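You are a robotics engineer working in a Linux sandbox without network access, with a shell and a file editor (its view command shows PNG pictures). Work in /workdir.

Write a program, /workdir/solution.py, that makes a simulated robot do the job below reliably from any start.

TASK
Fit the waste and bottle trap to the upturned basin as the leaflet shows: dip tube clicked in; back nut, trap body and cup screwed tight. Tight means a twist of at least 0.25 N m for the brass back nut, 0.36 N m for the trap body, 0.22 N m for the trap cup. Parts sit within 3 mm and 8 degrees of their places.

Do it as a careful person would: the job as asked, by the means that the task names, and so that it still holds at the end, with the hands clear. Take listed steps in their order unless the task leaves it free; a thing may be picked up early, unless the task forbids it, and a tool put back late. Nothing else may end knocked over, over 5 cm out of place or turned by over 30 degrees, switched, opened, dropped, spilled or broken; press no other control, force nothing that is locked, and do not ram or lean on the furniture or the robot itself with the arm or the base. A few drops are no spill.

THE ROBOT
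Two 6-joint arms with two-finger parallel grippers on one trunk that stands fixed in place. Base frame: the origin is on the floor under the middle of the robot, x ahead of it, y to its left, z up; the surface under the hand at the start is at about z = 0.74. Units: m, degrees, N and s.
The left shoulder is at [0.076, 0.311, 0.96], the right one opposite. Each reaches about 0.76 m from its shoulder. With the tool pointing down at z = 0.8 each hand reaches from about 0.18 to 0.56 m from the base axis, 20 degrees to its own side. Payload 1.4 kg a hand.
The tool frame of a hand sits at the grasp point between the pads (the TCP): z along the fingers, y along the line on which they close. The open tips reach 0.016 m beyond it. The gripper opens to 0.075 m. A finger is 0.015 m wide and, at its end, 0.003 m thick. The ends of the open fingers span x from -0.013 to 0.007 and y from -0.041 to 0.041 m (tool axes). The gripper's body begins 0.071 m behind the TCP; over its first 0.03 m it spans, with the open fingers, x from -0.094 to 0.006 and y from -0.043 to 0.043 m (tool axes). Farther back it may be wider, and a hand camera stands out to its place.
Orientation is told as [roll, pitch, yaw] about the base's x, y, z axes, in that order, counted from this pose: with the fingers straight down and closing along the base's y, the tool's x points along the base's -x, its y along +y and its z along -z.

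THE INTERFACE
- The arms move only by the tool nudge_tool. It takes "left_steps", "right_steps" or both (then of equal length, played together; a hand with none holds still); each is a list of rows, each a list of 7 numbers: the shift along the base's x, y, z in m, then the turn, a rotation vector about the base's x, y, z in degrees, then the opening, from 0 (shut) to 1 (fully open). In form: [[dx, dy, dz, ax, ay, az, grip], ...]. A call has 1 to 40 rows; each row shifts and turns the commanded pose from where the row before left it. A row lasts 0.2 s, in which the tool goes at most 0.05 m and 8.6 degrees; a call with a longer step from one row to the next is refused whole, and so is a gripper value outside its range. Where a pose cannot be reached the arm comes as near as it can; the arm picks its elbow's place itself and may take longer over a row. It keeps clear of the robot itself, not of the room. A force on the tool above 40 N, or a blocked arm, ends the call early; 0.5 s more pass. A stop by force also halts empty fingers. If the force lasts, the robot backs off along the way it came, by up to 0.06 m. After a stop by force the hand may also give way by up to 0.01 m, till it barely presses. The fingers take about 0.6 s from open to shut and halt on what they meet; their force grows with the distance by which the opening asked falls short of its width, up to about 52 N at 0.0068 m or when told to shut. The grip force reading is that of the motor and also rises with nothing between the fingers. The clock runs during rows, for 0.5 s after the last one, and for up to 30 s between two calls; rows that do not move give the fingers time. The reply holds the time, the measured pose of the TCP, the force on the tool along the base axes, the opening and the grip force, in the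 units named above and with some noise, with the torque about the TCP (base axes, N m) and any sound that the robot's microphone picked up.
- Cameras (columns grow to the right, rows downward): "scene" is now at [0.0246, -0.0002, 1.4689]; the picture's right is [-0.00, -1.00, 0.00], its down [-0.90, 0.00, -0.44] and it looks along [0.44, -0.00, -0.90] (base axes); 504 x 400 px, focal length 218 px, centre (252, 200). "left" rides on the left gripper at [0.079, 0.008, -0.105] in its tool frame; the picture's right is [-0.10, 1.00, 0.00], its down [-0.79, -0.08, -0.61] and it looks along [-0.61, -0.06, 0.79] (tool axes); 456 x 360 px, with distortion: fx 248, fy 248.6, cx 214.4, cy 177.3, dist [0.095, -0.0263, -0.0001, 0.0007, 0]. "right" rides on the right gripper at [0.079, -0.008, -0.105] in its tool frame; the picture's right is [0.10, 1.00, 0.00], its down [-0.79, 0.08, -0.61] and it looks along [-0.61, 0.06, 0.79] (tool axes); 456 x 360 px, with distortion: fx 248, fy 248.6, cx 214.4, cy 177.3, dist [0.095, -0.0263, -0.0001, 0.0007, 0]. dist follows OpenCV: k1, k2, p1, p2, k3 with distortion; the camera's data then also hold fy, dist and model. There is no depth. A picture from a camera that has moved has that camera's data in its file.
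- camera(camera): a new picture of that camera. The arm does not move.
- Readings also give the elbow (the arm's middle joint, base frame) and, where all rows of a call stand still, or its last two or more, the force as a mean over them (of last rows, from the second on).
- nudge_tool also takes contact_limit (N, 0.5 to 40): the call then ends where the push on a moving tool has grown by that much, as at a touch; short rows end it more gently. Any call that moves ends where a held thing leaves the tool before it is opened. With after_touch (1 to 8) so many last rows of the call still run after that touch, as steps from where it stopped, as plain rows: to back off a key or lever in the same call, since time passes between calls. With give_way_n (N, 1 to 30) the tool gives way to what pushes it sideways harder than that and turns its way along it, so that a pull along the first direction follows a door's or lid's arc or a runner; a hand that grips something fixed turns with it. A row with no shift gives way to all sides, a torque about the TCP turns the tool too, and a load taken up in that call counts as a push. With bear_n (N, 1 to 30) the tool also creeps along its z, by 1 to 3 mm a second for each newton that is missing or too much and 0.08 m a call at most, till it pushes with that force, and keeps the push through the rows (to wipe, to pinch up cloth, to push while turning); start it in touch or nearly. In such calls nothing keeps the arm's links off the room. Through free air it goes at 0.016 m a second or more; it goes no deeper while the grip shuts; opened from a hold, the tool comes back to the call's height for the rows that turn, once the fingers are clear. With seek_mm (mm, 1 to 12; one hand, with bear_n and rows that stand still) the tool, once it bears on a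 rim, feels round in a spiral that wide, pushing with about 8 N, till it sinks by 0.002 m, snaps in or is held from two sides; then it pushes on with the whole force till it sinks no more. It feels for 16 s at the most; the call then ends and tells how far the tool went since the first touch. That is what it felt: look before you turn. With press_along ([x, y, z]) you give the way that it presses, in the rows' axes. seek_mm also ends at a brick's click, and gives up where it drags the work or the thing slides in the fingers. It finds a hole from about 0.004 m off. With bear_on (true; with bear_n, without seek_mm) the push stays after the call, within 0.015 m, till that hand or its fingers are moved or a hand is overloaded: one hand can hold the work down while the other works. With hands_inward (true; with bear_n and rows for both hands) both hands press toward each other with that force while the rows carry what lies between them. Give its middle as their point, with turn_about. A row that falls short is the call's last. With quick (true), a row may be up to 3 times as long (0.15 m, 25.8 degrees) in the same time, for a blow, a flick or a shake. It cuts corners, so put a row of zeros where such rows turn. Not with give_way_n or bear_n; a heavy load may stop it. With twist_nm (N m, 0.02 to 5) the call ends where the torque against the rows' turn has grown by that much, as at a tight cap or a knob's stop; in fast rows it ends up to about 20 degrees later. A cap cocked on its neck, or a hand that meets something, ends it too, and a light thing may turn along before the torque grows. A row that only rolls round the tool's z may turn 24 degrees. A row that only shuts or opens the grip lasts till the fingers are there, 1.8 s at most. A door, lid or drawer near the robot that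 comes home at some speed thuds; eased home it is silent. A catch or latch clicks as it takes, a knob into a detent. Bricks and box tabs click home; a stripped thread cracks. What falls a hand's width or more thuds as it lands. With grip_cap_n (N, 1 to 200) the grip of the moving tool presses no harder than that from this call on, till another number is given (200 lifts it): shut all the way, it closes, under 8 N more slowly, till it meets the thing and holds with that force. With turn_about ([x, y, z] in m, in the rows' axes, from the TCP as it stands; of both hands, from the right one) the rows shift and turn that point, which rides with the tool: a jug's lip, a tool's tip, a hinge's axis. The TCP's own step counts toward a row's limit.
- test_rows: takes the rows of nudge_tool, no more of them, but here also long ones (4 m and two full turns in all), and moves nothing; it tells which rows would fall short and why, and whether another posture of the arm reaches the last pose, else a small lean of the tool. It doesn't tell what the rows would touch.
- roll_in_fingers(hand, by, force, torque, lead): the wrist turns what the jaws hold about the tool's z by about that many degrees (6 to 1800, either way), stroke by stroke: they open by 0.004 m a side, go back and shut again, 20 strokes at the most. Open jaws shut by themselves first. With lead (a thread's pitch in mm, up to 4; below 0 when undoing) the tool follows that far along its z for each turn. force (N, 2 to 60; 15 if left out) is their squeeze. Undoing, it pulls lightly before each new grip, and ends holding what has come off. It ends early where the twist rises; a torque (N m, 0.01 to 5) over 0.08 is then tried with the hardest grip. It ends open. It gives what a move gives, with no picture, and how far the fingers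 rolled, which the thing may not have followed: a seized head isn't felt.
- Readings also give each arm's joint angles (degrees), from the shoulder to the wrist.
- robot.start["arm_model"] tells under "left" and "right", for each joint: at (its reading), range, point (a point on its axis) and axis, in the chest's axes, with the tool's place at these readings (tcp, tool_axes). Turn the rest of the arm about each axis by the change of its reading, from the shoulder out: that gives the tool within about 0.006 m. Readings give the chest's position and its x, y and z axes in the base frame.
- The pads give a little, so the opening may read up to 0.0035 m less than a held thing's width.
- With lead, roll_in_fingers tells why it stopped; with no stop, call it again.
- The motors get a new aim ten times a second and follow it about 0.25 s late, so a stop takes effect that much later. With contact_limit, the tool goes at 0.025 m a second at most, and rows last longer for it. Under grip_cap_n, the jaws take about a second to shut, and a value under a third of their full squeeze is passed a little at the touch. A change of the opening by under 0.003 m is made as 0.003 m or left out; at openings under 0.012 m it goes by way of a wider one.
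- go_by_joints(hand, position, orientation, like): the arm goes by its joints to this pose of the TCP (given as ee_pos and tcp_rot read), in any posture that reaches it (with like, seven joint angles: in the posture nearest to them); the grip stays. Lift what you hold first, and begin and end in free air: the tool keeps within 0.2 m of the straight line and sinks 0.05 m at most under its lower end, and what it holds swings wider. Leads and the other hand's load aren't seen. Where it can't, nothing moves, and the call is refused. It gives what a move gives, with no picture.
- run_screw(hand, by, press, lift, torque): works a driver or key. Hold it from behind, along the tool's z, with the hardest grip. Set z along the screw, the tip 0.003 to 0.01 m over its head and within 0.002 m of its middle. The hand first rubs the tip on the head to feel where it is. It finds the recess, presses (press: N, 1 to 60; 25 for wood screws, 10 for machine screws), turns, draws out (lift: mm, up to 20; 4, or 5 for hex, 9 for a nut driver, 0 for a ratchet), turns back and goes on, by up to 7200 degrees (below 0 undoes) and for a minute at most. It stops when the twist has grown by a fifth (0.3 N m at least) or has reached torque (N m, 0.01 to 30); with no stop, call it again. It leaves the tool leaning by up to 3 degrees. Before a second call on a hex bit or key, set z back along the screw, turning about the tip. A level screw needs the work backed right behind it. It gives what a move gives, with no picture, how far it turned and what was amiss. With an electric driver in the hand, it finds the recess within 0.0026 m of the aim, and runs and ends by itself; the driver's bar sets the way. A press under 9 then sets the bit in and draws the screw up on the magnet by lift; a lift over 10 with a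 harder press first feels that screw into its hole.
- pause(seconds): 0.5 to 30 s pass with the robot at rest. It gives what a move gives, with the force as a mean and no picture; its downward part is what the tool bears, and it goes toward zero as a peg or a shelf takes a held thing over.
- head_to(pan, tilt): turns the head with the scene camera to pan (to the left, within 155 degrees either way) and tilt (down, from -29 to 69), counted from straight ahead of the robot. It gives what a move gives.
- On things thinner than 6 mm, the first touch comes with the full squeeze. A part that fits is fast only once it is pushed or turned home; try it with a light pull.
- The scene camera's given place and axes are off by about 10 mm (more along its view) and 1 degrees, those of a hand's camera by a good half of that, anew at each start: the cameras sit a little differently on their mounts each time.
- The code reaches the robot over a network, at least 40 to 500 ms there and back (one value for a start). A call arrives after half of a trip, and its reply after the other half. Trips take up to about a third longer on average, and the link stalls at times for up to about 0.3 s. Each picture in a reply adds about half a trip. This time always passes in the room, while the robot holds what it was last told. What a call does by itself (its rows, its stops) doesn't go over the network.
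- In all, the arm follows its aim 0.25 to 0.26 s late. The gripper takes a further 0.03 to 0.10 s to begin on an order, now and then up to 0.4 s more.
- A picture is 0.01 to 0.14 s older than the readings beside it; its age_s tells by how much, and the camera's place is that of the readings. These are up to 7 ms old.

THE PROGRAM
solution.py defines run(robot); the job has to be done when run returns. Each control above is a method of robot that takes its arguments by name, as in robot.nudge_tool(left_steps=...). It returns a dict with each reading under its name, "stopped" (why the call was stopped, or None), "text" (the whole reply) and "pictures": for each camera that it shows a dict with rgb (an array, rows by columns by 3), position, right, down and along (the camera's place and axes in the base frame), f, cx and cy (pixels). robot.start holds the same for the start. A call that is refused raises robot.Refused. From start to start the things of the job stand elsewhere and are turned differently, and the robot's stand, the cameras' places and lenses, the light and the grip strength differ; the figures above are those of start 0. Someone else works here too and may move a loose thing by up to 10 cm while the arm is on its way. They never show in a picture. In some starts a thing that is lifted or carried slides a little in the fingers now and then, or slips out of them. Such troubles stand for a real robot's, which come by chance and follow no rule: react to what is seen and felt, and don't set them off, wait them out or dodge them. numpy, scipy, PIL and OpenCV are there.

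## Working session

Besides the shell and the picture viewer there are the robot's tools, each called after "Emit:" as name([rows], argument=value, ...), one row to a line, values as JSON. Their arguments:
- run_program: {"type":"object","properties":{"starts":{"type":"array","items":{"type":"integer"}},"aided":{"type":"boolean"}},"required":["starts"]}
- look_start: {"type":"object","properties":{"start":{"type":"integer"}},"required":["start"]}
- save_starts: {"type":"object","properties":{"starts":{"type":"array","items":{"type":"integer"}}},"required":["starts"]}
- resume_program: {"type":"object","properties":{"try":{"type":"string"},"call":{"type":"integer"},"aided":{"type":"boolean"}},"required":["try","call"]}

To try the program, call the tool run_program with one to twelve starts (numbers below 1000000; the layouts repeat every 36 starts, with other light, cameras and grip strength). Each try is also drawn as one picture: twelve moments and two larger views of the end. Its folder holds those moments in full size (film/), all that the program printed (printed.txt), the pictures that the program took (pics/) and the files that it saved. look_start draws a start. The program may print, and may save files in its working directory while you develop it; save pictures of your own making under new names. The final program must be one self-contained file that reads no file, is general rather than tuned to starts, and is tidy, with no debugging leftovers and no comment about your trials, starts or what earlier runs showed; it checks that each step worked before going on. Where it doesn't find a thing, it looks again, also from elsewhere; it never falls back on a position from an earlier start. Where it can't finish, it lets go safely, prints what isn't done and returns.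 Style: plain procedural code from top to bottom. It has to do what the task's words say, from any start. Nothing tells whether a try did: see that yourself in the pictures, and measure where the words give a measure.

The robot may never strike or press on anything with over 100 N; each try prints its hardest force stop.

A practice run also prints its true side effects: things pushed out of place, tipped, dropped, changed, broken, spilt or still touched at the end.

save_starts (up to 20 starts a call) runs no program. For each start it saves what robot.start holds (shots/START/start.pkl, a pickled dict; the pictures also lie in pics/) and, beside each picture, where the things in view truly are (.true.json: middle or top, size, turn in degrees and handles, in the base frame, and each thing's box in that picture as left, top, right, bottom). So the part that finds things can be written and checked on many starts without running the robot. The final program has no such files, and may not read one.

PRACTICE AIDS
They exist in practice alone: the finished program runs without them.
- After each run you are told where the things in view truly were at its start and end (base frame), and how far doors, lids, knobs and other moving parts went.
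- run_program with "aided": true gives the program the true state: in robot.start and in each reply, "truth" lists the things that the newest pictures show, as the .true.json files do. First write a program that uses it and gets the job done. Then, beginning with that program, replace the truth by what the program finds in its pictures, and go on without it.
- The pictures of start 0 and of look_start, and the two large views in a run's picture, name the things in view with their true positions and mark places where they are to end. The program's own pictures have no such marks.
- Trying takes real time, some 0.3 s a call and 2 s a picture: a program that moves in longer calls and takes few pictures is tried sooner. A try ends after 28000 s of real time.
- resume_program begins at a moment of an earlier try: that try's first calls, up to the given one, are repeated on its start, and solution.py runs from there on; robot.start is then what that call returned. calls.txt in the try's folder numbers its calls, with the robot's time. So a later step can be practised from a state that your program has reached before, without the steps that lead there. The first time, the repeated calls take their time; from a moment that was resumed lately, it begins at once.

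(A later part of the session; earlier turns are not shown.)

```bash
cd /workdir && cat src/s3_room.py src/s4_find.py
```

```text
# ---------------------------------------------------------------- room for the arm

CELL = 0.004
GRID = np.stack(np.meshgrid(np.arange(0.1, 0.86, CELL), np.arange(-0.86, 0.86, CELL), [TABLE], indexing='ij'), -1)[:, :, 0]
BLADE = [(16, -6, 7, 3), (12, -8, 7, 3), (8, -12, 7, 3.5), (0, -19, 7, 4.5), (-8, -24, 7, 5.5), (-16, -29, 7, 6.5),
         (-30, -38, 8, 11), (-44, -50, 9, 15), (-58, -62, 10, 18)]  # a finger in mm: z, from x, to x, thickness
BALLS = ([(x, y, z, 14) for x in (-80, -56, -32, -8) for y in (-32, -11, 11, 32) for z in (-85, -100)]
         + [(-44, 0, -125, 42), (-44, 0, -166, 42), (40, 0, -118, 18), (76, 8, -120, 22), (76, -8, -120, 22)])
HULL = np.array([(0, 0, 0, 20), (71, 0, -120, 24), (-44, 0, -60, 68), (-44, 0, -166, 54), (-44, 30, -90, 34),
                 (-44, -30, -90, 34)]) / 1000
BOARD = np.array([0.125, 0.092])  # half its length and width
ROW, RAIL = 0.046, 0.011  # a row of washers from the board's middle, a rail from its row's middle


def hand_points(opening):
    """Points on the fingers and balls that fill the gripper and its camera: x, y, z, radius."""
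    blade = [(x, side * (opening * 500 + y), z, 0) for z, x0, x1, thickness in BLADE
             for x in np.linspace(x0, x1, 4) for y in (0, thickness) for side in (1, -1)]
    return np.array(blade + BALLS) / 1000


def part_points(name, c, A):
    """Small balls on a part's outside."""
    a = np.arange(8) * np.pi / 4
    rims = [s['origin'] + np.c_[r * np.cos(a), r * np.sin(a), 0 * a + z] @ s['axes'].T for s in SHAPE[name]
            for r in [s['P'][:, 0].max()] for z in np.linspace(s['P'][:, 1].min(), s['P'][:, 1].max(), 3)]
    X = c + np.concatenate(rims) @ A.T
    return np.c_[X, np.full(len(X), 0.002)]


def load_points(hand):
    """The hand as it is now, with what it holds."""
    points = hand_points(width(hand))
    if hand in S['held']:
        key, c, A = S['held'][hand]
        points = np.vstack([points, part_points(kind(key), c, A)])
    return points


def in_room(points, p, R):
    return p[..., None, :] + points[:, :3] @ np.swapaxes(R, -1, -2)


def on_grid(values, X):
    i, j = [((X[..., k] - GRID[0, 0, k]) / CELL + 0.5).astype(int).clip(0, GRID.shape[k] - 1) for k in (0, 1)]
    return values[i, j]


def gap_to_ground(X):
    """Distance from the table, the washer board and its rails."""
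    c, A = S['board']
    along, across, height = np.moveaxis(abs((X - c) @ A), -1, 0)
    board = np.maximum(np.maximum(along - BOARD[0], across - BOARD[1]), height - 0.006)
    rails = np.maximum(np.maximum(along - BOARD[0], abs(abs(across - ROW) - RAIL) - 0.0028), height - 0.014)
    return np.minimum(X[..., 2] - TABLE, np.minimum(board, rails))


def gap_to_things(X, skip=()):
    """Distance from the known parts and from everything else that stands on the table."""
    gap = np.min([np.hypot(on_grid(away, X), (X[..., 2] - top).clip(0)) for away, top in S['clutter']], 0)
    for key, (c, A) in S['things'].items():
        near = apart(X, c) < (0.24 if key == 'basin' else 0.18)
        if key not in skip and near.any():
            gap[near] = np.minimum(gap[near], distance(SHAPE[kind(key)], c, A, X[near]))
    return gap


def room(hand, qs, points, skip=()):
    """Clearance of the given points of the hand, and of the forearm, in each posture."""
    X = in_room(points, *true_pose(hand, qs))
    elbow, wrist, _ = arm_points(hand, qs + joint_error(qs, S['errors'][hand]))
    forearm = np.stack([elbow + (wrist - elbow) * u for u in (0.4, 0.6, 0.8, 1)], -2)
    X, radii = np.concatenate([X, forearm], -2), np.r_[points[:, 3], [0.04] * 4]
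    return (gap_to_things(X, skip) - radii).min(-1), (gap_to_ground(X) - radii).min(-1)


def clear_of_trunk(hand, q):
    """Whether the hand stays off the plate that carries the arms, and off its own arm's foot."""
    X = in_room(HULL, *forward(hand, q))
    plate = np.stack([X[..., 0] - 0.166, abs(X[..., 1]) - 0.432, abs(X[..., 2] - 0.84) - 0.0185], -1)
    gap = np.minimum(np.linalg.norm(plate.clip(0), axis=-1), apart(X, SHOULDER[hand]) - 0.065) - HULL[:, 3]
    return (gap.min(-1) > 0.009) & (-SIDE[hand] * q[..., 0] < np.radians(75))


def ease(hand, p, R):
    """Degrees of joint travel in hand at a pose; below zero where it cannot be taken."""
    q = solve(hand, p, R)
    return np.where(clear_of_trunk(hand, q), margin(q), np.minimum(margin(q), -1))


def way_to(hand, q1):
    """Postures that lead to q1, with the shoulder raised as far as it takes to clear everything."""
    q0, points, best = joints(hand), load_points(hand), (-np.inf, None)
    for raised in np.radians([0, 6, 12, 20, 30, 42, 56]):
        over = [np.r_[q[0], max(q[1] - raised, min(q[1], -0.6)), q[2:]] for q in (q0, q1)]
        corners = [q0, *over, q1]
        legs = [np.linspace(a, b, int(np.degrees(abs(b - a).max()) / 2) + 2) for a, b in zip(corners, corners[1:])]
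        qs = np.vstack(legs)
        gaps = np.minimum(*room(hand, qs, points))
        gone = np.degrees(np.r_[0, np.cumsum(abs(np.diff(qs, axis=0)).max(1))])
        need = np.minimum(0.03, np.minimum(gaps[0] + gone * 0.001, gaps[-1] + (gone[-1] - gone) * 0.001) - 0.002)
        score = min((gaps - need).min(), 0) - 0.002 * (~clear_of_trunk(hand, qs)).sum() - raised * 1e-4
        if score > best[0]:
            best = score, np.vstack([np.vstack([leg[3::3], leg[-1:]]) for leg in legs])
        if score > -0.001:
            break
    say('   way score %.3f' % best[0]) if best[0] < -0.005 else None  # dev
    return best[1]


def travel(hand, q):
    """Swing an arm to a posture, once the other one is out of the way."""
    for other in S['out'] - {hand}:
        park(other)
    S['out'].add(hand)
    for _ in range(2):
        if follow(hand, way_to(hand, q)) or not S['reply']['stopped']:
            return
        if hand in S['held']:
            check_held(hand)
    raise RuntimeError(f'the {hand} arm is held up')


def move_to(hand, p, R):
    travel(hand, solve(hand, p, R))


def park(hand):
    follow(hand, way_to(hand, np.radians([65 * SIDE[hand], -10, 100, 80, 90, 0])))
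    S['out'].discard(hand)


def look_at(hand, target, reach, side=0, slant=0):
    """A picture of a place from about that far, that many degrees round it and that far off the vertical."""
    gaze = unit(np.array([-0.37, 0, 0.93]))
    turns, tilts, reaches = combine(np.arange(-90, 91, 15), np.arange(-30, 56, 5), [reach, reach + 0.04])
    R = tilted(bearing(hand, target) + turns, tilts)
    eye = target - reaches[:, None] * (R @ gaze)
    p = eye - R @ S['mount'][hand][0]
    free, gaps = ease(hand, p, R), np.minimum(*room(hand, solve(hand, p, R), load_points(hand)))
    sight = target + (eye - target)[:, None] * np.linspace(0.2, 0.8, 7)[:, None]
    hidden = distance(SHAPE['basin'], *S['things']['basin'], sight).min(1) < 0.02
    cost = (abs(lean_of(R @ gaze) - slant) + 0.3 * abs(turns - side) + 200 * (reaches - reach) + 30 * hidden
            + 3 * (8 - free).clip(0) + 2000 * (0.035 - gaps).clip(0))
    cost[(free < 2) | (gaps < 0.01)] = np.inf
    if np.isinf(cost.min()):
        return None
    move_to(hand, p[cost.argmin()], R[cost.argmin()])
    return look(hand)
# ---------------------------------------------------------------- finding things

WASTE_TOP = 0.872
RAIL_TOP = 0.754
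ON_BOARD = {'first rubber': (0.09, -ROW), 'white': (0, -ROW), 'second rubber': (-0.09, -ROW), 'red': (0.05, ROW),
            'blue': (-0.05, ROW)}
LOOSE = ('collar', 'nut', 'body', 'tube', 'cup')
HEIGHT = dict(rubber=0.006, white=0.003, red=0.003, blue=0.004, collar=0.02, nut=0.011, body=0.07, tube=0.08, cup=0.048)
SYMMETRY = dict.fromkeys(HEIGHT, 0) | dict(collar=360, nut=60, body=360)  # degrees after which a part looks the same
AXIS_HEIGHT, DROOP = dict(body=0.0294, tube=0.016), dict(body=-12.5, tube=0)  # of the parts that lie on their side


def overview(tilt=55):
    """A picture of the whole table from the head, with the arms out of the way."""
    for hand in sorted(S['out']):
        park(hand)
    S['reply'] = S['robot'].head_to(pan=0, tilt=tilt)
    note(S['reply'])  # dev
    reply = S['robot'].camera(camera='scene')
    view = make_view(reply['pictures']['scene'])
    keep_picture(view, reply)  # dev
    S['head'] = read_table(view)


def read_table(view):
    rows, columns = np.indices(view['grey'].shape)
    X = on_level(view, np.dstack([columns, rows]), TABLE)
    area = (abs(X[..., 0] - 0.45) < 0.3) & (abs(X[..., 1]) < 0.8) & (view['free'] > 0)
    return dict(view, off=off_table(view, area))


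def from_above(values, height=0.0):
    """A map of the head's picture, laid out on the grid of the table."""
    return sample(values.astype(np.float32), project(S['head'], GRID + UP * height))


def ring_mean(values, inner, outer):
    r = np.hypot(*np.mgrid[-40:41, -40:41]) * CELL
    kernel = ((r >= inner) & (r <= outer)).astype(np.float32)
    return cv2.filter2D(values, -1, kernel / kernel.sum())


def find_basin_and_board():
    head = S['head']
    tan = head['warm'] - head['cool']
    wood = from_above((tan - np.median(tan[head['off'] < 0.5]) > 0.2) & (head['off'] > 2), 0.008)
    steel = from_above(head['off'] > 0.9, 0.02) * (1 - wood)
    green = from_above(head['off'] < 0.9)
    score = (ring_mean(steel, 0, 0.115) + ring_mean(green, 0.14, 0.16)) * (abs(GRID[..., 0] - 0.48) < 0.24)
    c = at_height(GRID.reshape(-1, 3)[score.argmax()], WASTE_TOP)
    boards = []
    wood = cv2.morphologyEx((wood > 0.5).astype(np.uint8), cv2.MORPH_CLOSE, np.ones((5, 5)))
    for contour in cv2.findContours(wood, cv2.RETR_EXTERNAL, cv2.CHAIN_APPROX_NONE)[0]:
        box = cv2.boxPoints(cv2.minAreaRect(contour))[:, ::-1] * CELL + GRID[0, 0, :2]
        short, long = sorted([box[1] - box[0], box[2] - box[1]], key=np.linalg.norm)
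        sizes = np.array([np.linalg.norm(long), np.linalg.norm(short), cv2.contourArea(contour) * CELL ** 2])
        wrong = abs(sizes / [*2 * BOARD, 4 * BOARD.prod()] - 1).sum()
        boards.append((wrong, np.r_[box.mean(0), TABLE], yawed(yaw_of(long))))
    wrong, middle, A = min(boards, key=lambda b: b[0], default=(1, None, None))
    say('basin', mm(c), '%.2f' % score.max(), 'board', mm(middle), '%.0f %.2f' % (yaw_of(A[:, 0]), wrong))  # dev
    if score.max() < 1.1 or wrong > 0.5:
        return False
    wood_ring = ring_mean(from_above(head['cool'] - head['warm'] + head['light'], 0.015), 0.022, 0.031)
    if on_grid(wood_ring, middle + A[:, 1] * ROW) > on_grid(wood_ring, middle - A[:, 1] * ROW):
        A = A @ yawed(180)
    S['board'] = middle, A
    S['things'].update(basin=(c, np.eye(3)), waste=(c, np.eye(3)))
    for key, place in ON_BOARD.items():
        S['things'][key] = at_height(middle + A[:, :2] @ place, RAIL_TOP), np.eye(3)
    return True


def unexplained():
    """The pixels of the head's picture that show something other than the table, the board and the known parts."""
    head, (c, A) = S['head'], S['board']
    known = np.zeros(head['grey'].shape, np.uint8)
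    corners = c + np.array([(1, 1), (1, -1), (-1, -1), (-1, 1)]) * (BOARD + 0.004) @ A[:, :2].T + UP * 0.006
    cv2.fillConvexPoly(known, np.round(project(head, corners)).astype(np.int32), 1)
    for key, (c, A) in S['things'].items():
        known |= shadow(head, SHAPE[kind(key)], c, A)
    return (head['off'] > 1) & (cv2.dilate(known, np.ones((7, 7))) == 0)


def map_clutter():
    """Note where the table is not free. Things at its back may be as tall as the leaflets."""
    green = from_above(S['head']['off'] < 1) > 0.5
    green = cv2.morphologyEx(green.astype(np.uint8), cv2.MORPH_OPEN, np.ones((5, 5)))
    table = np.zeros_like(green)
    cv2.fillConvexPoly(table, cv2.convexHull(cv2.findNonZero(green)), 1)
    table = np.maximum.accumulate(cv2.erode(table, np.ones((7, 7))), 0)
    taken = cv2.morphologyEx((from_above(unexplained()) > 0.5) * table, cv2.MORPH_OPEN, np.ones((3, 3)))
    count, blobs = cv2.connectedComponents(taken)
    large = (np.bincount(blobs.ravel(), minlength=count) * CELL ** 2 > 0.025)[blobs] * taken
    small, big, tall, S['edge'] = [cv2.distanceTransform(1 - cells, cv2.DIST_L2, 5) * CELL
                                   for cells in (taken, large, large * (GRID[..., 0] > 0.58), 1 - table)]
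    S['clutter'] = [(small, TABLE + 0.06), (big, 0.875), (tall, 1.01)]


def likely_places():
    """Places where the head sees something small that is not yet known, the likeliest first."""
    taken = from_above(unexplained(), 0.012)
    score = np.minimum(ring_mean(taken, 0, 0.032), 0.6) - 0.8 * ring_mean(taken, 0.055, 0.075) + 0.1 * ring_mean(taken, 0, 0.04)
    score *= np.where(S['clutter'][1][0] > 0, 1, 0.5) * (S['edge'] > 0)
    score *= (np.minimum(*[apart(GRID, shoulder) for shoulder in SHOULDER.values()]) < 0.78) & (abs(GRID[..., 1]) < 0.7)
    places = []
    while score.max() > 0.1 and len(places) < 12:
        places.append(GRID.reshape(-1, 3)[score.argmax()] + UP * 0.012)
        say('  likely', mm(places[-1][:2]), '%.2f' % score.max()) if DEV['quiet'] else None  # dev
        score[apart(GRID, places[-1]) < 0.055] = 0
    return places


def nearer_hands(p):
    return sorted(SIDE, key=lambda hand: apart(p, SHOULDER[hand]))


def lying_at(name, middle, yaw):
    """The pose of the trap body or the dip tube on its side."""
    z = yawed(yaw)[:, 0]
    x = np.cross(UP, z)
    A = turn(z * np.radians(DROOP[name])) @ np.c_[x, np.cross(z, x), z]
    return at_height(middle, TABLE + AXIS_HEIGHT[name]) - z * HEIGHT[name] / 2, A


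def ways_to_rest(name, place):
    if name in DROOP:
        return [lying_at(name, place, yaw) for yaw in range(0, SYMMETRY[name] or 180, 15)]
    return [(at_height(place, level_at(place)), yawed(yaw)) for yaw in range(0, SYMMETRY[name] or 1, 20)]


def middle_of(name, c, A):
    return c + A[..., 2] * HEIGHT[name] / 2


def is_lying(A):
    return lean_of(A[:, 2]) > 45


def colour_fits(view, name, fit):
    """Whether the pixels that a fit covers have the part's colour."""
    core = (shadow(view, SHAPE[name], fit['c'], fit['A']) > 0) & (view['free'] > 0)
    if core.sum() < 30:
        return False
    around = (cv2.dilate(core.astype(np.uint8), np.ones((15, 15))) > core) & (view['free'] > 0)
    tan, light = [np.median(v[core]) - np.median(v[around]) for v in (view['warm'] - view['cool'], view['light'])]
    fit['dbg2'] = tan, light  # dev
    return dict(nut=tan > 0.3, rubber=light < -0.1, white=light > 0.1, blue=tan < -0.2, red=True).get(name, tan < 0.3)


def believable(view, name, fit):
    return fit['match'] > 0.3 and fit['agreement'] > 0.55 and fit['seen'] > 25 and colour_fits(view, name, fit)


def level_at(place):
    """The height at which a thing rests there: on the table, or on the rails of the board."""
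    c, A = S['board']
    return RAIL_TOP if (abs((place - c) @ A)[:2] < BOARD).all() else TABLE


def note_place(view, key, fit):
    """Take a fit as the place of a resting part, and learn about the arm from it."""
    name, label = kind(key), f'{key} {S["visit"]}'
    match = fit['match'] + 0.15 * (name != 'nut')
    if is_lying(fit['A']):
        middle = learn(view, label, middle_of(name, fit['c'], fit['A']), TABLE + AXIS_HEIGHT[name], match)
        S['things'][key] = lying_at(name, middle, yaw_of(placed(view)['R'] @ view['R'].T @ fit['A'][:, 2]))
    else:
        level = level_at(fit['c']) if name not in LOOSE else TABLE
        middle = learn(view, label, fit['c'], level, match, fit['A'][:, 2])
        yaw = yaw_of(placed(view)['R'] @ view['R'].T @ fit['A'][:, 0])
        S['things'][key] = middle, yawed(yaw)
    say('  seen', view['n'], key, '%.2f %.2f' % (fit['match'], fit['agreement']), 'raw z %.1f lean %.1f' % (fit['c'][2] * 1e3, lean_of(fit['A'][:, 2])), mm(middle), true_off(key))  # dev


def shift_board(shift, but=None):
    for key in ON_BOARD:
        if key != but and key in S['things'] and key not in S['fitted'] and level_at(S['things'][key][0]) == RAIL_TOP:
            S['things'][key] = S['things'][key][0] + shift, S['things'][key][1]
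    S['board'] = S['board'][0] + shift, S['board'][1]


def sight(view, key, span):
    """Find a resting part again, near its last place and about as it was turned."""
    name, (c, A) = kind(key), S['things'][key]
    view = read_table(view) if name in LOOSE else view
    middle, turns = middle_of(name, c, A), (0, -15, 15) if SYMMETRY[name] or is_lying(A) else (0,)
    fit = locate(view, name, [helix(c, A, middle, degrees, 0) for degrees in turns], span, (0.015, 4))
    if not believable(view, name, fit):
        say('  NOT seen', view['n'], key, '%.2f %.2f' % (fit['match'], fit['agreement']), fit.get('dbg2'), true_off(key))  # dev
        return False
    note_place(view, key, fit)
    shift = at_height(S['things'][key][0] - c, 0)
    if key in ON_BOARD and level_at(c) == RAIL_TOP and np.linalg.norm(shift) < 0.03:
        shift_board(shift, key)
    return True


def recognise(view, place, keys, span):
    """Which of these parts lies about a place, however it is turned. Notes where it is."""
    found, table = [], read_table(view)
    for key in keys:
        name = kind(key)
        seen = table if name in LOOSE else view
        fit = locate(seen, name, ways_to_rest(name, place), span, (0.02, 4), depths=(0.93, 1, 1.07))
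        taken = [k for k, (c, A) in S['things'].items() if k != key and
                 apart(middle_of(name, fit['c'], fit['A']), c if k in ('basin', 'waste') else middle_of(kind(k), c, A)) < 0.03]
        if believable(seen, name, fit) and not taken:
            found.append((fit['match'] + fit['agreement'], key, fit))
    if found:
        _, key, fit = max(found, key=lambda f: f[0])
        note_place(view, key, fit)
        return key
    say('  nothing', view['n'], 'at', mm(place[:2]))  # dev


def view_of(place, reach):
    for hand in nearer_hands(place):
        view = look_at(hand, place, reach)
        if view:
            return view


def set_axis(c):
    """The waste is here, and with it the basin and all that is fitted."""
    shift = c - S['things']['waste'][0]
    for key in ['basin', 'waste', *S['fitted']]:
        S['things'][key] = S['things'][key][0] + shift, S['things'][key][1]


def note_axis(view, point, level, match, normal=None):
    """Take a sighting of a point on the waste's axis."""
    expected = at_height(S['things']['waste'][0], level)
    if np.linalg.norm(np.cross(unit(point - view['eye']), expected - view['eye'])) > 0.012 and S['surveyed']:
        S['touched'] += 1
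    set_axis(learn(view, f'waste {S["touched"]}', point, level, match, normal) + UP * (WASTE_TOP - level))


def sight_waste(view, span):
    fit = find_bore(view, S['things']['waste'][0], span)
    found = fit['match'] > 0.45 and abs(fit['c'][2] - WASTE_TOP) < 0.035
    if found:
        note_axis(view, fit['c'], WASTE_TOP, fit['match'])
    say('  waste', view['n'], view['hand'], '%.2f' % fit['match'], mm(fit['c']), mm(S['things']['waste'][0]))  # dev
    return found


def survey():
    """Find everything, and learn how far each arm is from where it reads to be."""
    for tilt in (55, 48, 62):
        overview(tilt)
        if find_basin_and_board():
            break
    else:
        raise RuntimeError('the basin and the washer board were not found')
    map_clutter()
    places, from_head, seen = likely_places(), S['things']['waste'][0], 0
    for hand in SIDE:
        for reach, side, slant in ((0.22, 0, 25), (0.15, 60, 45), (0.15, -60, 45), (0.14, 0, 50)):
            view = look_at(hand, S['things']['waste'][0], reach, side, slant)
            seen += bool(view and sight_waste(view, 0.06 if reach > 0.2 else 0.03))
    if seen < 2:
        raise RuntimeError('the waste was not found')
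    S['surveyed'] = True
    shift = at_height(S['things']['waste'][0] - from_head, 0)
    S['head']['eye'] = S['head']['eye'] + shift
    shift_board(shift)
    for place in places:
        missing = [key for key in LOOSE if key not in S['things']]
        view = missing and view_of(place + shift, 0.22)
        if view:
            recognise(view, place + shift, missing, 0.04)
    map_clutter()
```

```bash
cd /workdir && cat src/s5_grasp.py src/s6_handle.py
```

```text
# ---------------------------------------------------------------- choosing a grasp

ACROSS = dict(rubber=0.059, white=0.059, red=0.04, blue=0.06, collar=0.058, nut=0.053, body=0.052, tube=0.032, cup=0.06)
SQUEEZED = dict(rubber=0.0445, red=0.029, blue=0.038)  # soft rings are held by pressing them oval
FORCE = dict.fromkeys(ACROSS, 15) | dict(nut=20, body=30, tube=20)
# heights over a part's foot: of the pinch, and of the fingertips with the best choice first
PINCH = dict(rubber=0.003, white=0.0015, red=0.0015, blue=0.002, collar=0.012, nut=0.0075, body=0.065, tube=0.066, cup=0.028)
TIPS = dict(rubber=(-0.005, -0.002, 0.001), white=(-0.005, -0.002, 0.0005), red=(-0.003, 0.0005), blue=(-0.005, -0.002, 0.0005),
            collar=(0.005,), nut=(0.0035,), body=(0.0595,), tube=(0.058,), cup=(0.018,))
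# heights of a part's foot: on its seat, and level with the top of what is fitted before it
SEAT = {'first rubber': 0.81, 'collar': 0.816, 'second rubber': 0.836, 'white': 0.8418, 'nut': 0.8445, 'red': 0.8693,
        'body': 0.8595, 'tube': 0.876, 'blue': 0.9178, 'cup': 0.922}
TOP = dict.fromkeys(SEAT, WASTE_TOP) | dict(tube=0.93, blue=0.956, cup=0.956)
HEADING = 20  # degrees from the arm's bearing at which parts are set on the waste
BLADE_EDGE = np.array([(x, 0, z) for z in np.arange(16, -17, -2)
                       for x in (7, np.interp(z, [-16, -8, 0, 8, 16], [-29, -24, -19, -12, -6]))]) / 1000


def pinch_pose(name, foot, heading, tilt, tips):
    """Tool poses round an upright part, with the fingertips that far above its foot."""
    R, t = tilted(heading, tilt), np.radians(tilt) + 0 * np.asarray(heading)
    x = 0.0055 * np.sin(t)
    z = (0.0165 * np.cos(t) + 0.0068 * abs(np.sin(t)) - PINCH[name] + tips - x * np.sin(t)) / np.cos(t)
    return foot + UP * PINCH[name] - apply(R, np.stack([x, 0 * x, z], -1)), R


def upright_grasps(name, c, A):
    """Tool poses, the width they close on, their style, their cost, and the part's pose as it goes with them."""
    headings = np.arange(30, 360, 60) if name == 'nut' else np.arange(0, 360, 10)
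    heading, tilt, choice, short = combine(headings, [*range(-40, 51, 5), 53, 56], range(len(TIPS[name])), (0, 0.006))
    p, R = pinch_pose(name, -short[:, None] * yawed(heading)[..., 0], heading, tilt, np.take(TIPS[name], choice.astype(int)))
    turned = A @ yawed(heading * (not SYMMETRY[name]))
    return (c + p @ A.T, A @ R, np.full(len(p), ACROSS[name]), tilt + 1000 * choice, 3 * choice + 1500 * short,
            np.tile(c, (len(p), 1)), turned)


def end_grasps(c, A, end, inward, across, length):
    """Like upright_grasps, for one end of a part on its side: the fingers lean toward the part and roll round it."""
    lean, roll, flip = combine([0, 15, 30, 40, 50, 58], range(-48, 49, 12), (0, 1))
    inward = unit(at_height(inward, 0))
    R = tilted(yaw_of(inward) + 180 * flip, lean * (1 - 2 * flip))
    edge = BLADE_EDGE @ np.swapaxes(R, 1, 2)
    rise = -0.008 - edge[..., 2].min(1)
    reach = np.where(edge[..., 2] + rise[:, None] < 0.014, edge @ inward, -1).max(1)
    rolled = turn(np.radians(roll)[:, None] * inward)
    p = end + apply(rolled, rise[:, None] * UP + (length - reach)[:, None] * inward)
    return (p, rolled @ R, np.full(len(p), across), lean + 100 * flip + 1e6 * (end @ [1, 2, 0]), (roll / 15) ** 2 + abs(lean - 40) / 20 + flip / 10,
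            np.tile(c, (len(p), 1)), np.tile(A, (len(p), 1, 1)))


def part_ends(name, c, A):
    """The ends by which a part on its side can be taken; the first one lets it be stood up."""
    axis, top = A[:, 2], c + A[:, 2] * HEIGHT[name]
    if name == 'body':
        return [(c, A, top, -axis, 0.052, 0.0105), (c, A, c, axis, 0.054, 0.017),
                (c, A, c + A @ [0.058, 0, 0.039] + UP * 0.002, -A[:, 0], 0.035, 0.02)]
    other_way = [(top, A * [-1, 1, -1], c, axis, ACROSS[name], 0.028)] if name == 'tube' else []
    return [(c, A, top, -axis, ACROSS[name], 0.028), *other_way]


def lying_grasps(name, c, A):
    return [np.concatenate(v) for v in zip(*[end_grasps(*end) for end in part_ends(name, c, A)])]


def opening_for(across):
    return min(OPEN, across + 0.017)


def posture_cost(hand, p, R, rises=(0, 0.045)):
    free = np.min([ease(hand, p + UP * rise, R) for rise in rises], 0)
    return np.where(free > 1, 0.5 * (10 - free).clip(0), np.inf)


def room_cost(hand, key, p, R, across):
    """What it costs in lack of room to have the open and the shut fingers at these poses."""
    qs, cost = solve(hand, p, R), np.zeros(len(p))
    for size in np.unique(across):
        these = across == size
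        near, ground = room(hand, qs[these], hand_points(opening_for(size)))
        shut = hand_points(SQUEEZED.get(kind(key), size - 0.002))
        ground = np.minimum(ground, gap_to_ground(in_room(shut[shut[:, 3] == 0], p[these], R[these])).min(1))
        arm = np.minimum(*room(hand, qs[these], shut[shut[:, 3] > 0], [key]))
        cost[these] = 2000 * (0.005 - near).clip(0) + 3000 * (0.002 - ground).clip(0) + 300 * (0.012 - arm).clip(0)
    return cost


def grasps(hand, key):
    """The best grasp of each style by which a hand can take a part where it is."""
    name, (c, A) = kind(key), S['things'][key]
    options = (lying_grasps if is_lying(A) else upright_grasps)(name, c, A)
    cost = options[4] + posture_cost(hand, *options[:2])
    p, R, across, style, _, c, A, cost = [v[np.isfinite(cost)] for v in (*options, cost)]
    if not len(p):
        return []
    cost += room_cost(hand, key, p, R, across) + 0.01 * abs(wrap(heading_of(R) - bearing(hand, p)))
    best = [np.flatnonzero(style == s)[cost[style == s].argmin()] for s in np.unique(style)]
    return [dict(hand=hand, cost=cost[i], across=across[i], part=(c[i], A[i]), hold=((c[i] - p[i]) @ R[i], R[i].T @ A[i]))
            for i in best]


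def tool_at(hold, c, A):
    """The tool pose at which a part that is held like this has the pose (c, A)."""
    R = A @ hold[1].T
    return c - R @ hold[0], R


def tool_over(hold, foot, heading):
    """The tool pose with this heading at which the held part stands upright at foot."""
    up = hold[1][:, 2]
    R = tilted(heading, np.degrees(np.arctan2(-up[0], -up[2])))
    R = turn(np.cross(R @ up, UP)) @ R
    return foot - R @ hold[0], R


def fitting_cost(hand, key, hold):
    """How awkward it is to set a part on the waste when it is held like this."""
    axis = S['things']['waste'][0]
    p, R = tool_over(hold, at_height(axis, SEAT[key]), bearing(hand, axis) + HEADING + np.array([10, 0, -20]))
    tilt = np.degrees(np.arctan2(-hold[1][0, 2], -hold[1][2, 2]))
    return 2 * posture_cost(hand, p, R, (0, TOP[key] + 0.04 - SEAT[key])).max() + ((tilt - 15) / 10) ** 2


def best_tilts(key):
    """For each hand, the cost and the tilt of the grasp that would suit the waste best."""
    name, best = kind(key), {}
    for hand in SIDE:
        holds = [(tilt, *pinch_pose(name, np.zeros(3), 0, tilt, TIPS[name][0])) for tilt in range(0, 56, 5)]
        best[hand] = min((fitting_cost(hand, key, (-p @ R, R.T)), tilt) for tilt, p, R in holds)
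    return best


def free_spots(key):
    """Places where a part can be put down, and how much each lacks in room."""
    X = GRID[::5, ::5].reshape(-1, 3)
    c, A = S['board']
    gap = np.min([gap_to_things(X + UP * 0.005, [key]), on_grid(S['edge'], X) + 0.015,
                  np.linalg.norm((abs((X - c) @ A)[:, :2] - BOARD).clip(0), axis=1)], 0)
    wanted = 0.095 if kind(key) in ('body', 'collar', 'tube') else 0.075
    return X[gap > wanted - 0.035], 250 * (wanted - gap[gap > wanted - 0.035]).clip(0)


def spread(spots, cost, count):
    """The cheapest spots that are not too near each other, with their costs."""
    cost, chosen = cost.copy(), []
    while np.isfinite(cost).any() and len(chosen) < count:
        chosen.append((spots[cost.argmin()], cost.min()))
        cost[apart(spots, chosen[-1][0]) < 0.05] = np.inf
    return chosen


def destinations(key):
    """Poses on the table from which a part would be easy to go on with, and their costs."""
    name, (c, A), (spots, cost) = kind(key), S['things'][key], free_spots(key)
    cost, Y = cost + 4 * apart(spots, c), yawed(np.arange(0, 360, 15))
    onward = np.min([awkward + posture_cost(hand, *pinch_pose(name, spots, bearing(hand, spots), tilt, TIPS[name][-1]))
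                     + 20 * abs(apart(spots, SHOULDER[hand]) - 0.33 - 0.003 * tilt)
                     for hand, (awkward, tilt) in best_tilts(key).items()], 0)
    drop = UP * max(0, 0.001 - TIPS[name][0])
    poses = [(spot + drop, A1, total) for spot, total in spread(spots, cost + onward.clip(0, 60), 40) for A1 in Y]
    if is_lying(A):
        c0, A0 = lying_at(name, np.zeros(3), 0)
        p0, R0, _, _, usual, _, _ = end_grasps(*part_ends(name, c0, A0)[0])
        p0, R0 = p0[usual.argmin()], R0[usual.argmin()]
        reach = np.min([abs(apart(spots, shoulder) - 0.45) for shoulder in SHOULDER.values()], 0)
        for spot, total in spread(spots, cost + 40 * reach, 20):
            spot = at_height(spot, 0)
            onward = np.min([posture_cost(hand, spot + Y @ p0, Y @ R0) + abs(wrap(heading_of(Y @ R0) - bearing(hand, spot))) / 10
                             for hand in SIDE], 0)
            poses += zip(spot + Y @ c0, Y @ A0, total + onward + 25)
    return [np.array(v) for v in zip(*poses)]


def plan_shift(key, options):
    """The best of these grasps for moving a part to a better place, with that place: (cost, grasp, c, A)."""
    poses, moves = destinations(key), []
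    for grasp in sorted(options, key=lambda g: g['cost'])[:50] if poses else ():
        hand, (c, A, cost) = grasp['hand'], poses
        if moves and grasp['cost'] + cost.min() > min(move[0] for move in moves):
            break
        p, R = tool_at(grasp['hold'], c, A)
        cost = cost + posture_cost(hand, p, R) + 100 * (R[:, 2, 2] + 0.5).clip(0) + 0.01 * abs(wrap(heading_of(R) - bearing(hand, p)))
        best = np.argsort(cost)[:40]
        best = best[np.isfinite(cost[best])]
        if len(best):
            parked = S['things'].pop(key)
            total = grasp['cost'] + cost[best] + room_cost(hand, key, p[best], R[best], np.full(len(best), grasp['across']))
            S['things'][key] = parked
            moves.append((total.min(), grasp, c[best[total.argmin()]], A[best[total.argmin()]]))
    return min(moves, key=lambda move: move[0], default=(np.inf, None, None, None))


def plan_move(key):
    """How to take a part, and where to put it down first if it can't go straight to the waste."""
    options = [grasp for hand in SIDE for grasp in grasps(hand, key)]
    lying = is_lying(S['things'][key][1])
    direct = [(g['cost'] + fitting_cost(g['hand'], key, g['hold']), g) for g in options if not lying]
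    cost, grasp = min(direct, key=lambda d: d[0], default=(np.inf, None))
    place = None
    if cost > 15:
        shifted = plan_shift(key, options)
        if shifted[0] + 15 < cost:
            cost, grasp, *place = shifted
    if cost > 150:
        raise RuntimeError(f'the {key} is out of reach')
    R = tool_at(grasp['hold'], *grasp['part'])[1]  # dev
    say(' plan', key, grasp['hand'], 'cost %.0f/%.0f tilt %.0f hd %.0f' % (cost, grasp['cost'], lean_of(R[:, 2]) * np.sign(-R[2, 0]), wrap(heading_of(R) - bearing(grasp['hand'], grasp['part'][0]))), *(['->', mm(place[0][:2]), 'lying' if is_lying(place[1]) else 'up'] if place else []))  # dev
    return grasp, place
# ---------------------------------------------------------------- taking and putting down

def held_shape(hand):
    name = kind(S['held'][hand][0])
    flat = min(1, (width(hand) + 0.0005) / ACROSS[name]) if name in SQUEEZED else 1
    return [dict(s, oval=np.array([1 + 0.35 * (1 - flat), flat, 1])) for s in SHAPE[name]]


def held_pose(hand):
    (p, R), (_, c, A) = pose(hand), S['held'][hand]
    return p + R @ c, R @ A


def stack(but=None):
    """The shapes of the waste and of what is fitted on it."""
    return [(SHAPE[kind(key)], *S['things'][key]) for key in ['waste', *S['fitted']] if key != but]


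def check_held(hand, view=None):
    """See how the part sits in the fingers. Gives by how many degrees it has tipped in them."""
    key, c, A = S['held'][hand]
    name, view = kind(key), view or look(hand)
    p, R = view['p'], view['R']
    own = dict(view, eye=(view['eye'] - p) @ R, axes=view['axes'] @ R)
    others = [(shape, (c1 - p) @ R, R.T @ A1) for shape, c1, A1 in stack() if apart(c1, p) < 0.05]
    pad = np.array([0, 0, 0.01])
    for tips, span in (((0,), 0.006), ((0, -12, 12, -25, 25, -40, 40), 0.018)):
        poses = [(pad + Y @ (c - pad), Y @ A) for Y in turn(np.radians(tips)[:, None] * [0, 1, 0])]
        fit = locate(own, name, poses, span, ([0.004, 0.0008, 0.004], [1.5, 5, 3]), others, (0.97, 1, 1.03), held_shape(hand))
        if fit['match'] > 0.5:
            break
    seen = fit['match'] > 0.3 and colour_fits(own, name, fit)
    tipped = np.degrees(np.arccos(min(1, fit['A'][:, 2] @ A[:, 2])))
    say('  held', view['n'], '%.2f' % fit['match'], mm(fit['c'] - c), 'tip %.1f w %.1f' % (tipped, width(hand) * 1e3), '' if seen else fit.get('dbg2', 'unseen'))  # dev
    if not seen if name in SQUEEZED else width(hand) < S['across'] - 0.008:
        S['things'][key] = at_height(held_pose(hand)[0], TABLE), np.eye(3)
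        del S['held'][hand]
        raise RuntimeError(f'the {key} slipped out of the fingers')
    if seen:
        S['held'][hand] = key, fit['c'], fit['A']
    return tipped * seen


def close_on(hand, key, across):
    """Shut the fingers on a part, and note how it is held."""
    name, (p, R) = kind(key), pose(hand)
    if abs(set_grip(hand, SQUEEZED.get(name, 0), FORCE[name], 6) - SQUEEZED.get(name, across)) > 0.0045:
        say('  bad width', width(hand))  # dev
        set_grip(hand, opening_for(across))
        return False
    c, A = S['things'].pop(key)
    if name in SQUEEZED:
        A = A @ yawed(yaw_of(A.T @ R[:, 1]) - 90)
    S['held'][hand], S['across'] = (key, (c - p) @ R, R.T @ A), across
    return True


def let_go(hand, rise):
    key = S['held'][hand][0]
    S['things'][key] = held_pose(hand)
    del S['held'][hand]
    set_grip(hand, opening_for(S['across']))
    if rise:
        lift(hand, rise)


def reach_over(key):
    """Plan a move and bring the hand over the part, till the part is seen where the plan took it to be."""
    for _ in range(5):
        if key not in S['things']:
            find_again(key)
        grasp, place = plan_move(key)
        hand, (c, A) = grasp['hand'], grasp['part']
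        S['things'][key], S['visit'] = (c, A), S['visit'] + 1
        S['grip'][hand] = opening_for(grasp['across']) / OPEN
        p, R = tool_at(grasp['hold'], c, A)
        back = at_height(unit(at_height(R[:, 0], 0)) * np.array([0.025, 0.012, 0])[:, None], 0.045)
        move_to(hand, p + back[(ease(hand, p + back, np.tile(R, (3, 1, 1))).clip(None, 3)).argmax()], R)
        if not sight(look(hand), key, 0.03):
            find_again(key)
        elif apart(S['things'][key][0], c) < 0.012 and np.linalg.norm(turn_of(S['things'][key][1] @ A.T)) < 0.2:
            return grasp, place
    raise RuntimeError(f'the {key} does not stay where it is seen')


def pick(key, grasp):
    hand, name = grasp['hand'], kind(key)
    straight = 0.025 if is_lying(S['things'][key][1]) else HEIGHT[name] - TIPS[name][0]
    p, R = tool_at(grasp['hold'], *S['things'][key])
    bias = stroke(hand, p + UP * 0.015, R, p, max(0, straight - 0.015))
    if not sight(look(hand), key, 0.01):
        lift(hand, 0.04)
        raise RuntimeError(f'the {key} is no longer under the hand')
    p, R = tool_at(grasp['hold'], *S['things'][key])
    touch = gap_to_ground(in_room(hand_points(grasp['across'])[:-len(BALLS)], p, R)).min() < 0.0015
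    come_to(hand, p + UP * 0.003 * touch, R, p, straight, bias, 0.0014)
    if touch:
        spiral(hand, 0, 0.0045)
    if not close_on(hand, key, grasp['across']):
        lift(hand, 0.05)
        raise RuntimeError(f'the fingers missed the {key}')
    _, c, A = S['held'][hand]
    S['held'][hand] = key, c + [0, grasp['hold'][0][1] - c[1], 0], A
    go(hand, p + UP * 0.05, R, step=0.007)
    if name == 'red':
        set_grip(hand, 0.025, FORCE[name])
    check_held(hand)


def put_down(hand, c, A):
    key = S['held'][hand][0]
    p, R = tool_at(S['held'][hand][1:], c, A)
    move_to(hand, p + UP * 0.045, R)
    check_held(hand)
    p, R = tool_at(S['held'][hand][1:], c, A)
    come_to(hand, p + UP * 0.004, R, c, 0, stroke(hand, p + UP * 0.016, R, c), 0.0025)
    spiral(hand, 0, 0.0055)
    let_go(hand, 0.05)
    c, A = S['things'][key]
    name, lying = kind(key), is_lying(A)
    S['things'][key] = lying_at(name, middle_of(name, c, A), yaw_of(A[:, 2])) if lying else (at_height(c, TABLE), yawed(yaw_of(A[:, 0])))


def take(key):
    """Get a part into a hand that can fit it, standing it up or passing it over on the way. Gives that hand."""
    for _ in range(5):
        grasp, place = reach_over(key)
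        pick(key, grasp)
        if not place:
            return grasp['hand']
        put_down(grasp['hand'], *place)
    raise RuntimeError(f'no good grasp of the {key} was found')


def find_again(key):
    """Look for a part round its last place, then wherever the head sees something, then all over the table."""
    say(' find again', key)  # dev
    S['visit'] += 1
    last = S['things'].pop(key, (np.array([0.45, 0, TABLE]),))[0]
    view = view_of(last, 0.28)
    if view and recognise(view, last, [key], 0.12):
        return
    overview()
    places = likely_places()[:4]
    grid = GRID[15:150:35, 60:-60:40].reshape(-1, 3)
    for place in places + sorted(grid, key=lambda place: apart(place, last)):
        view = view_of(place, 0.28)
        if view and recognise(view, place, [key], 0.1):
            return
    raise RuntimeError(f'the {key} was not found')
```

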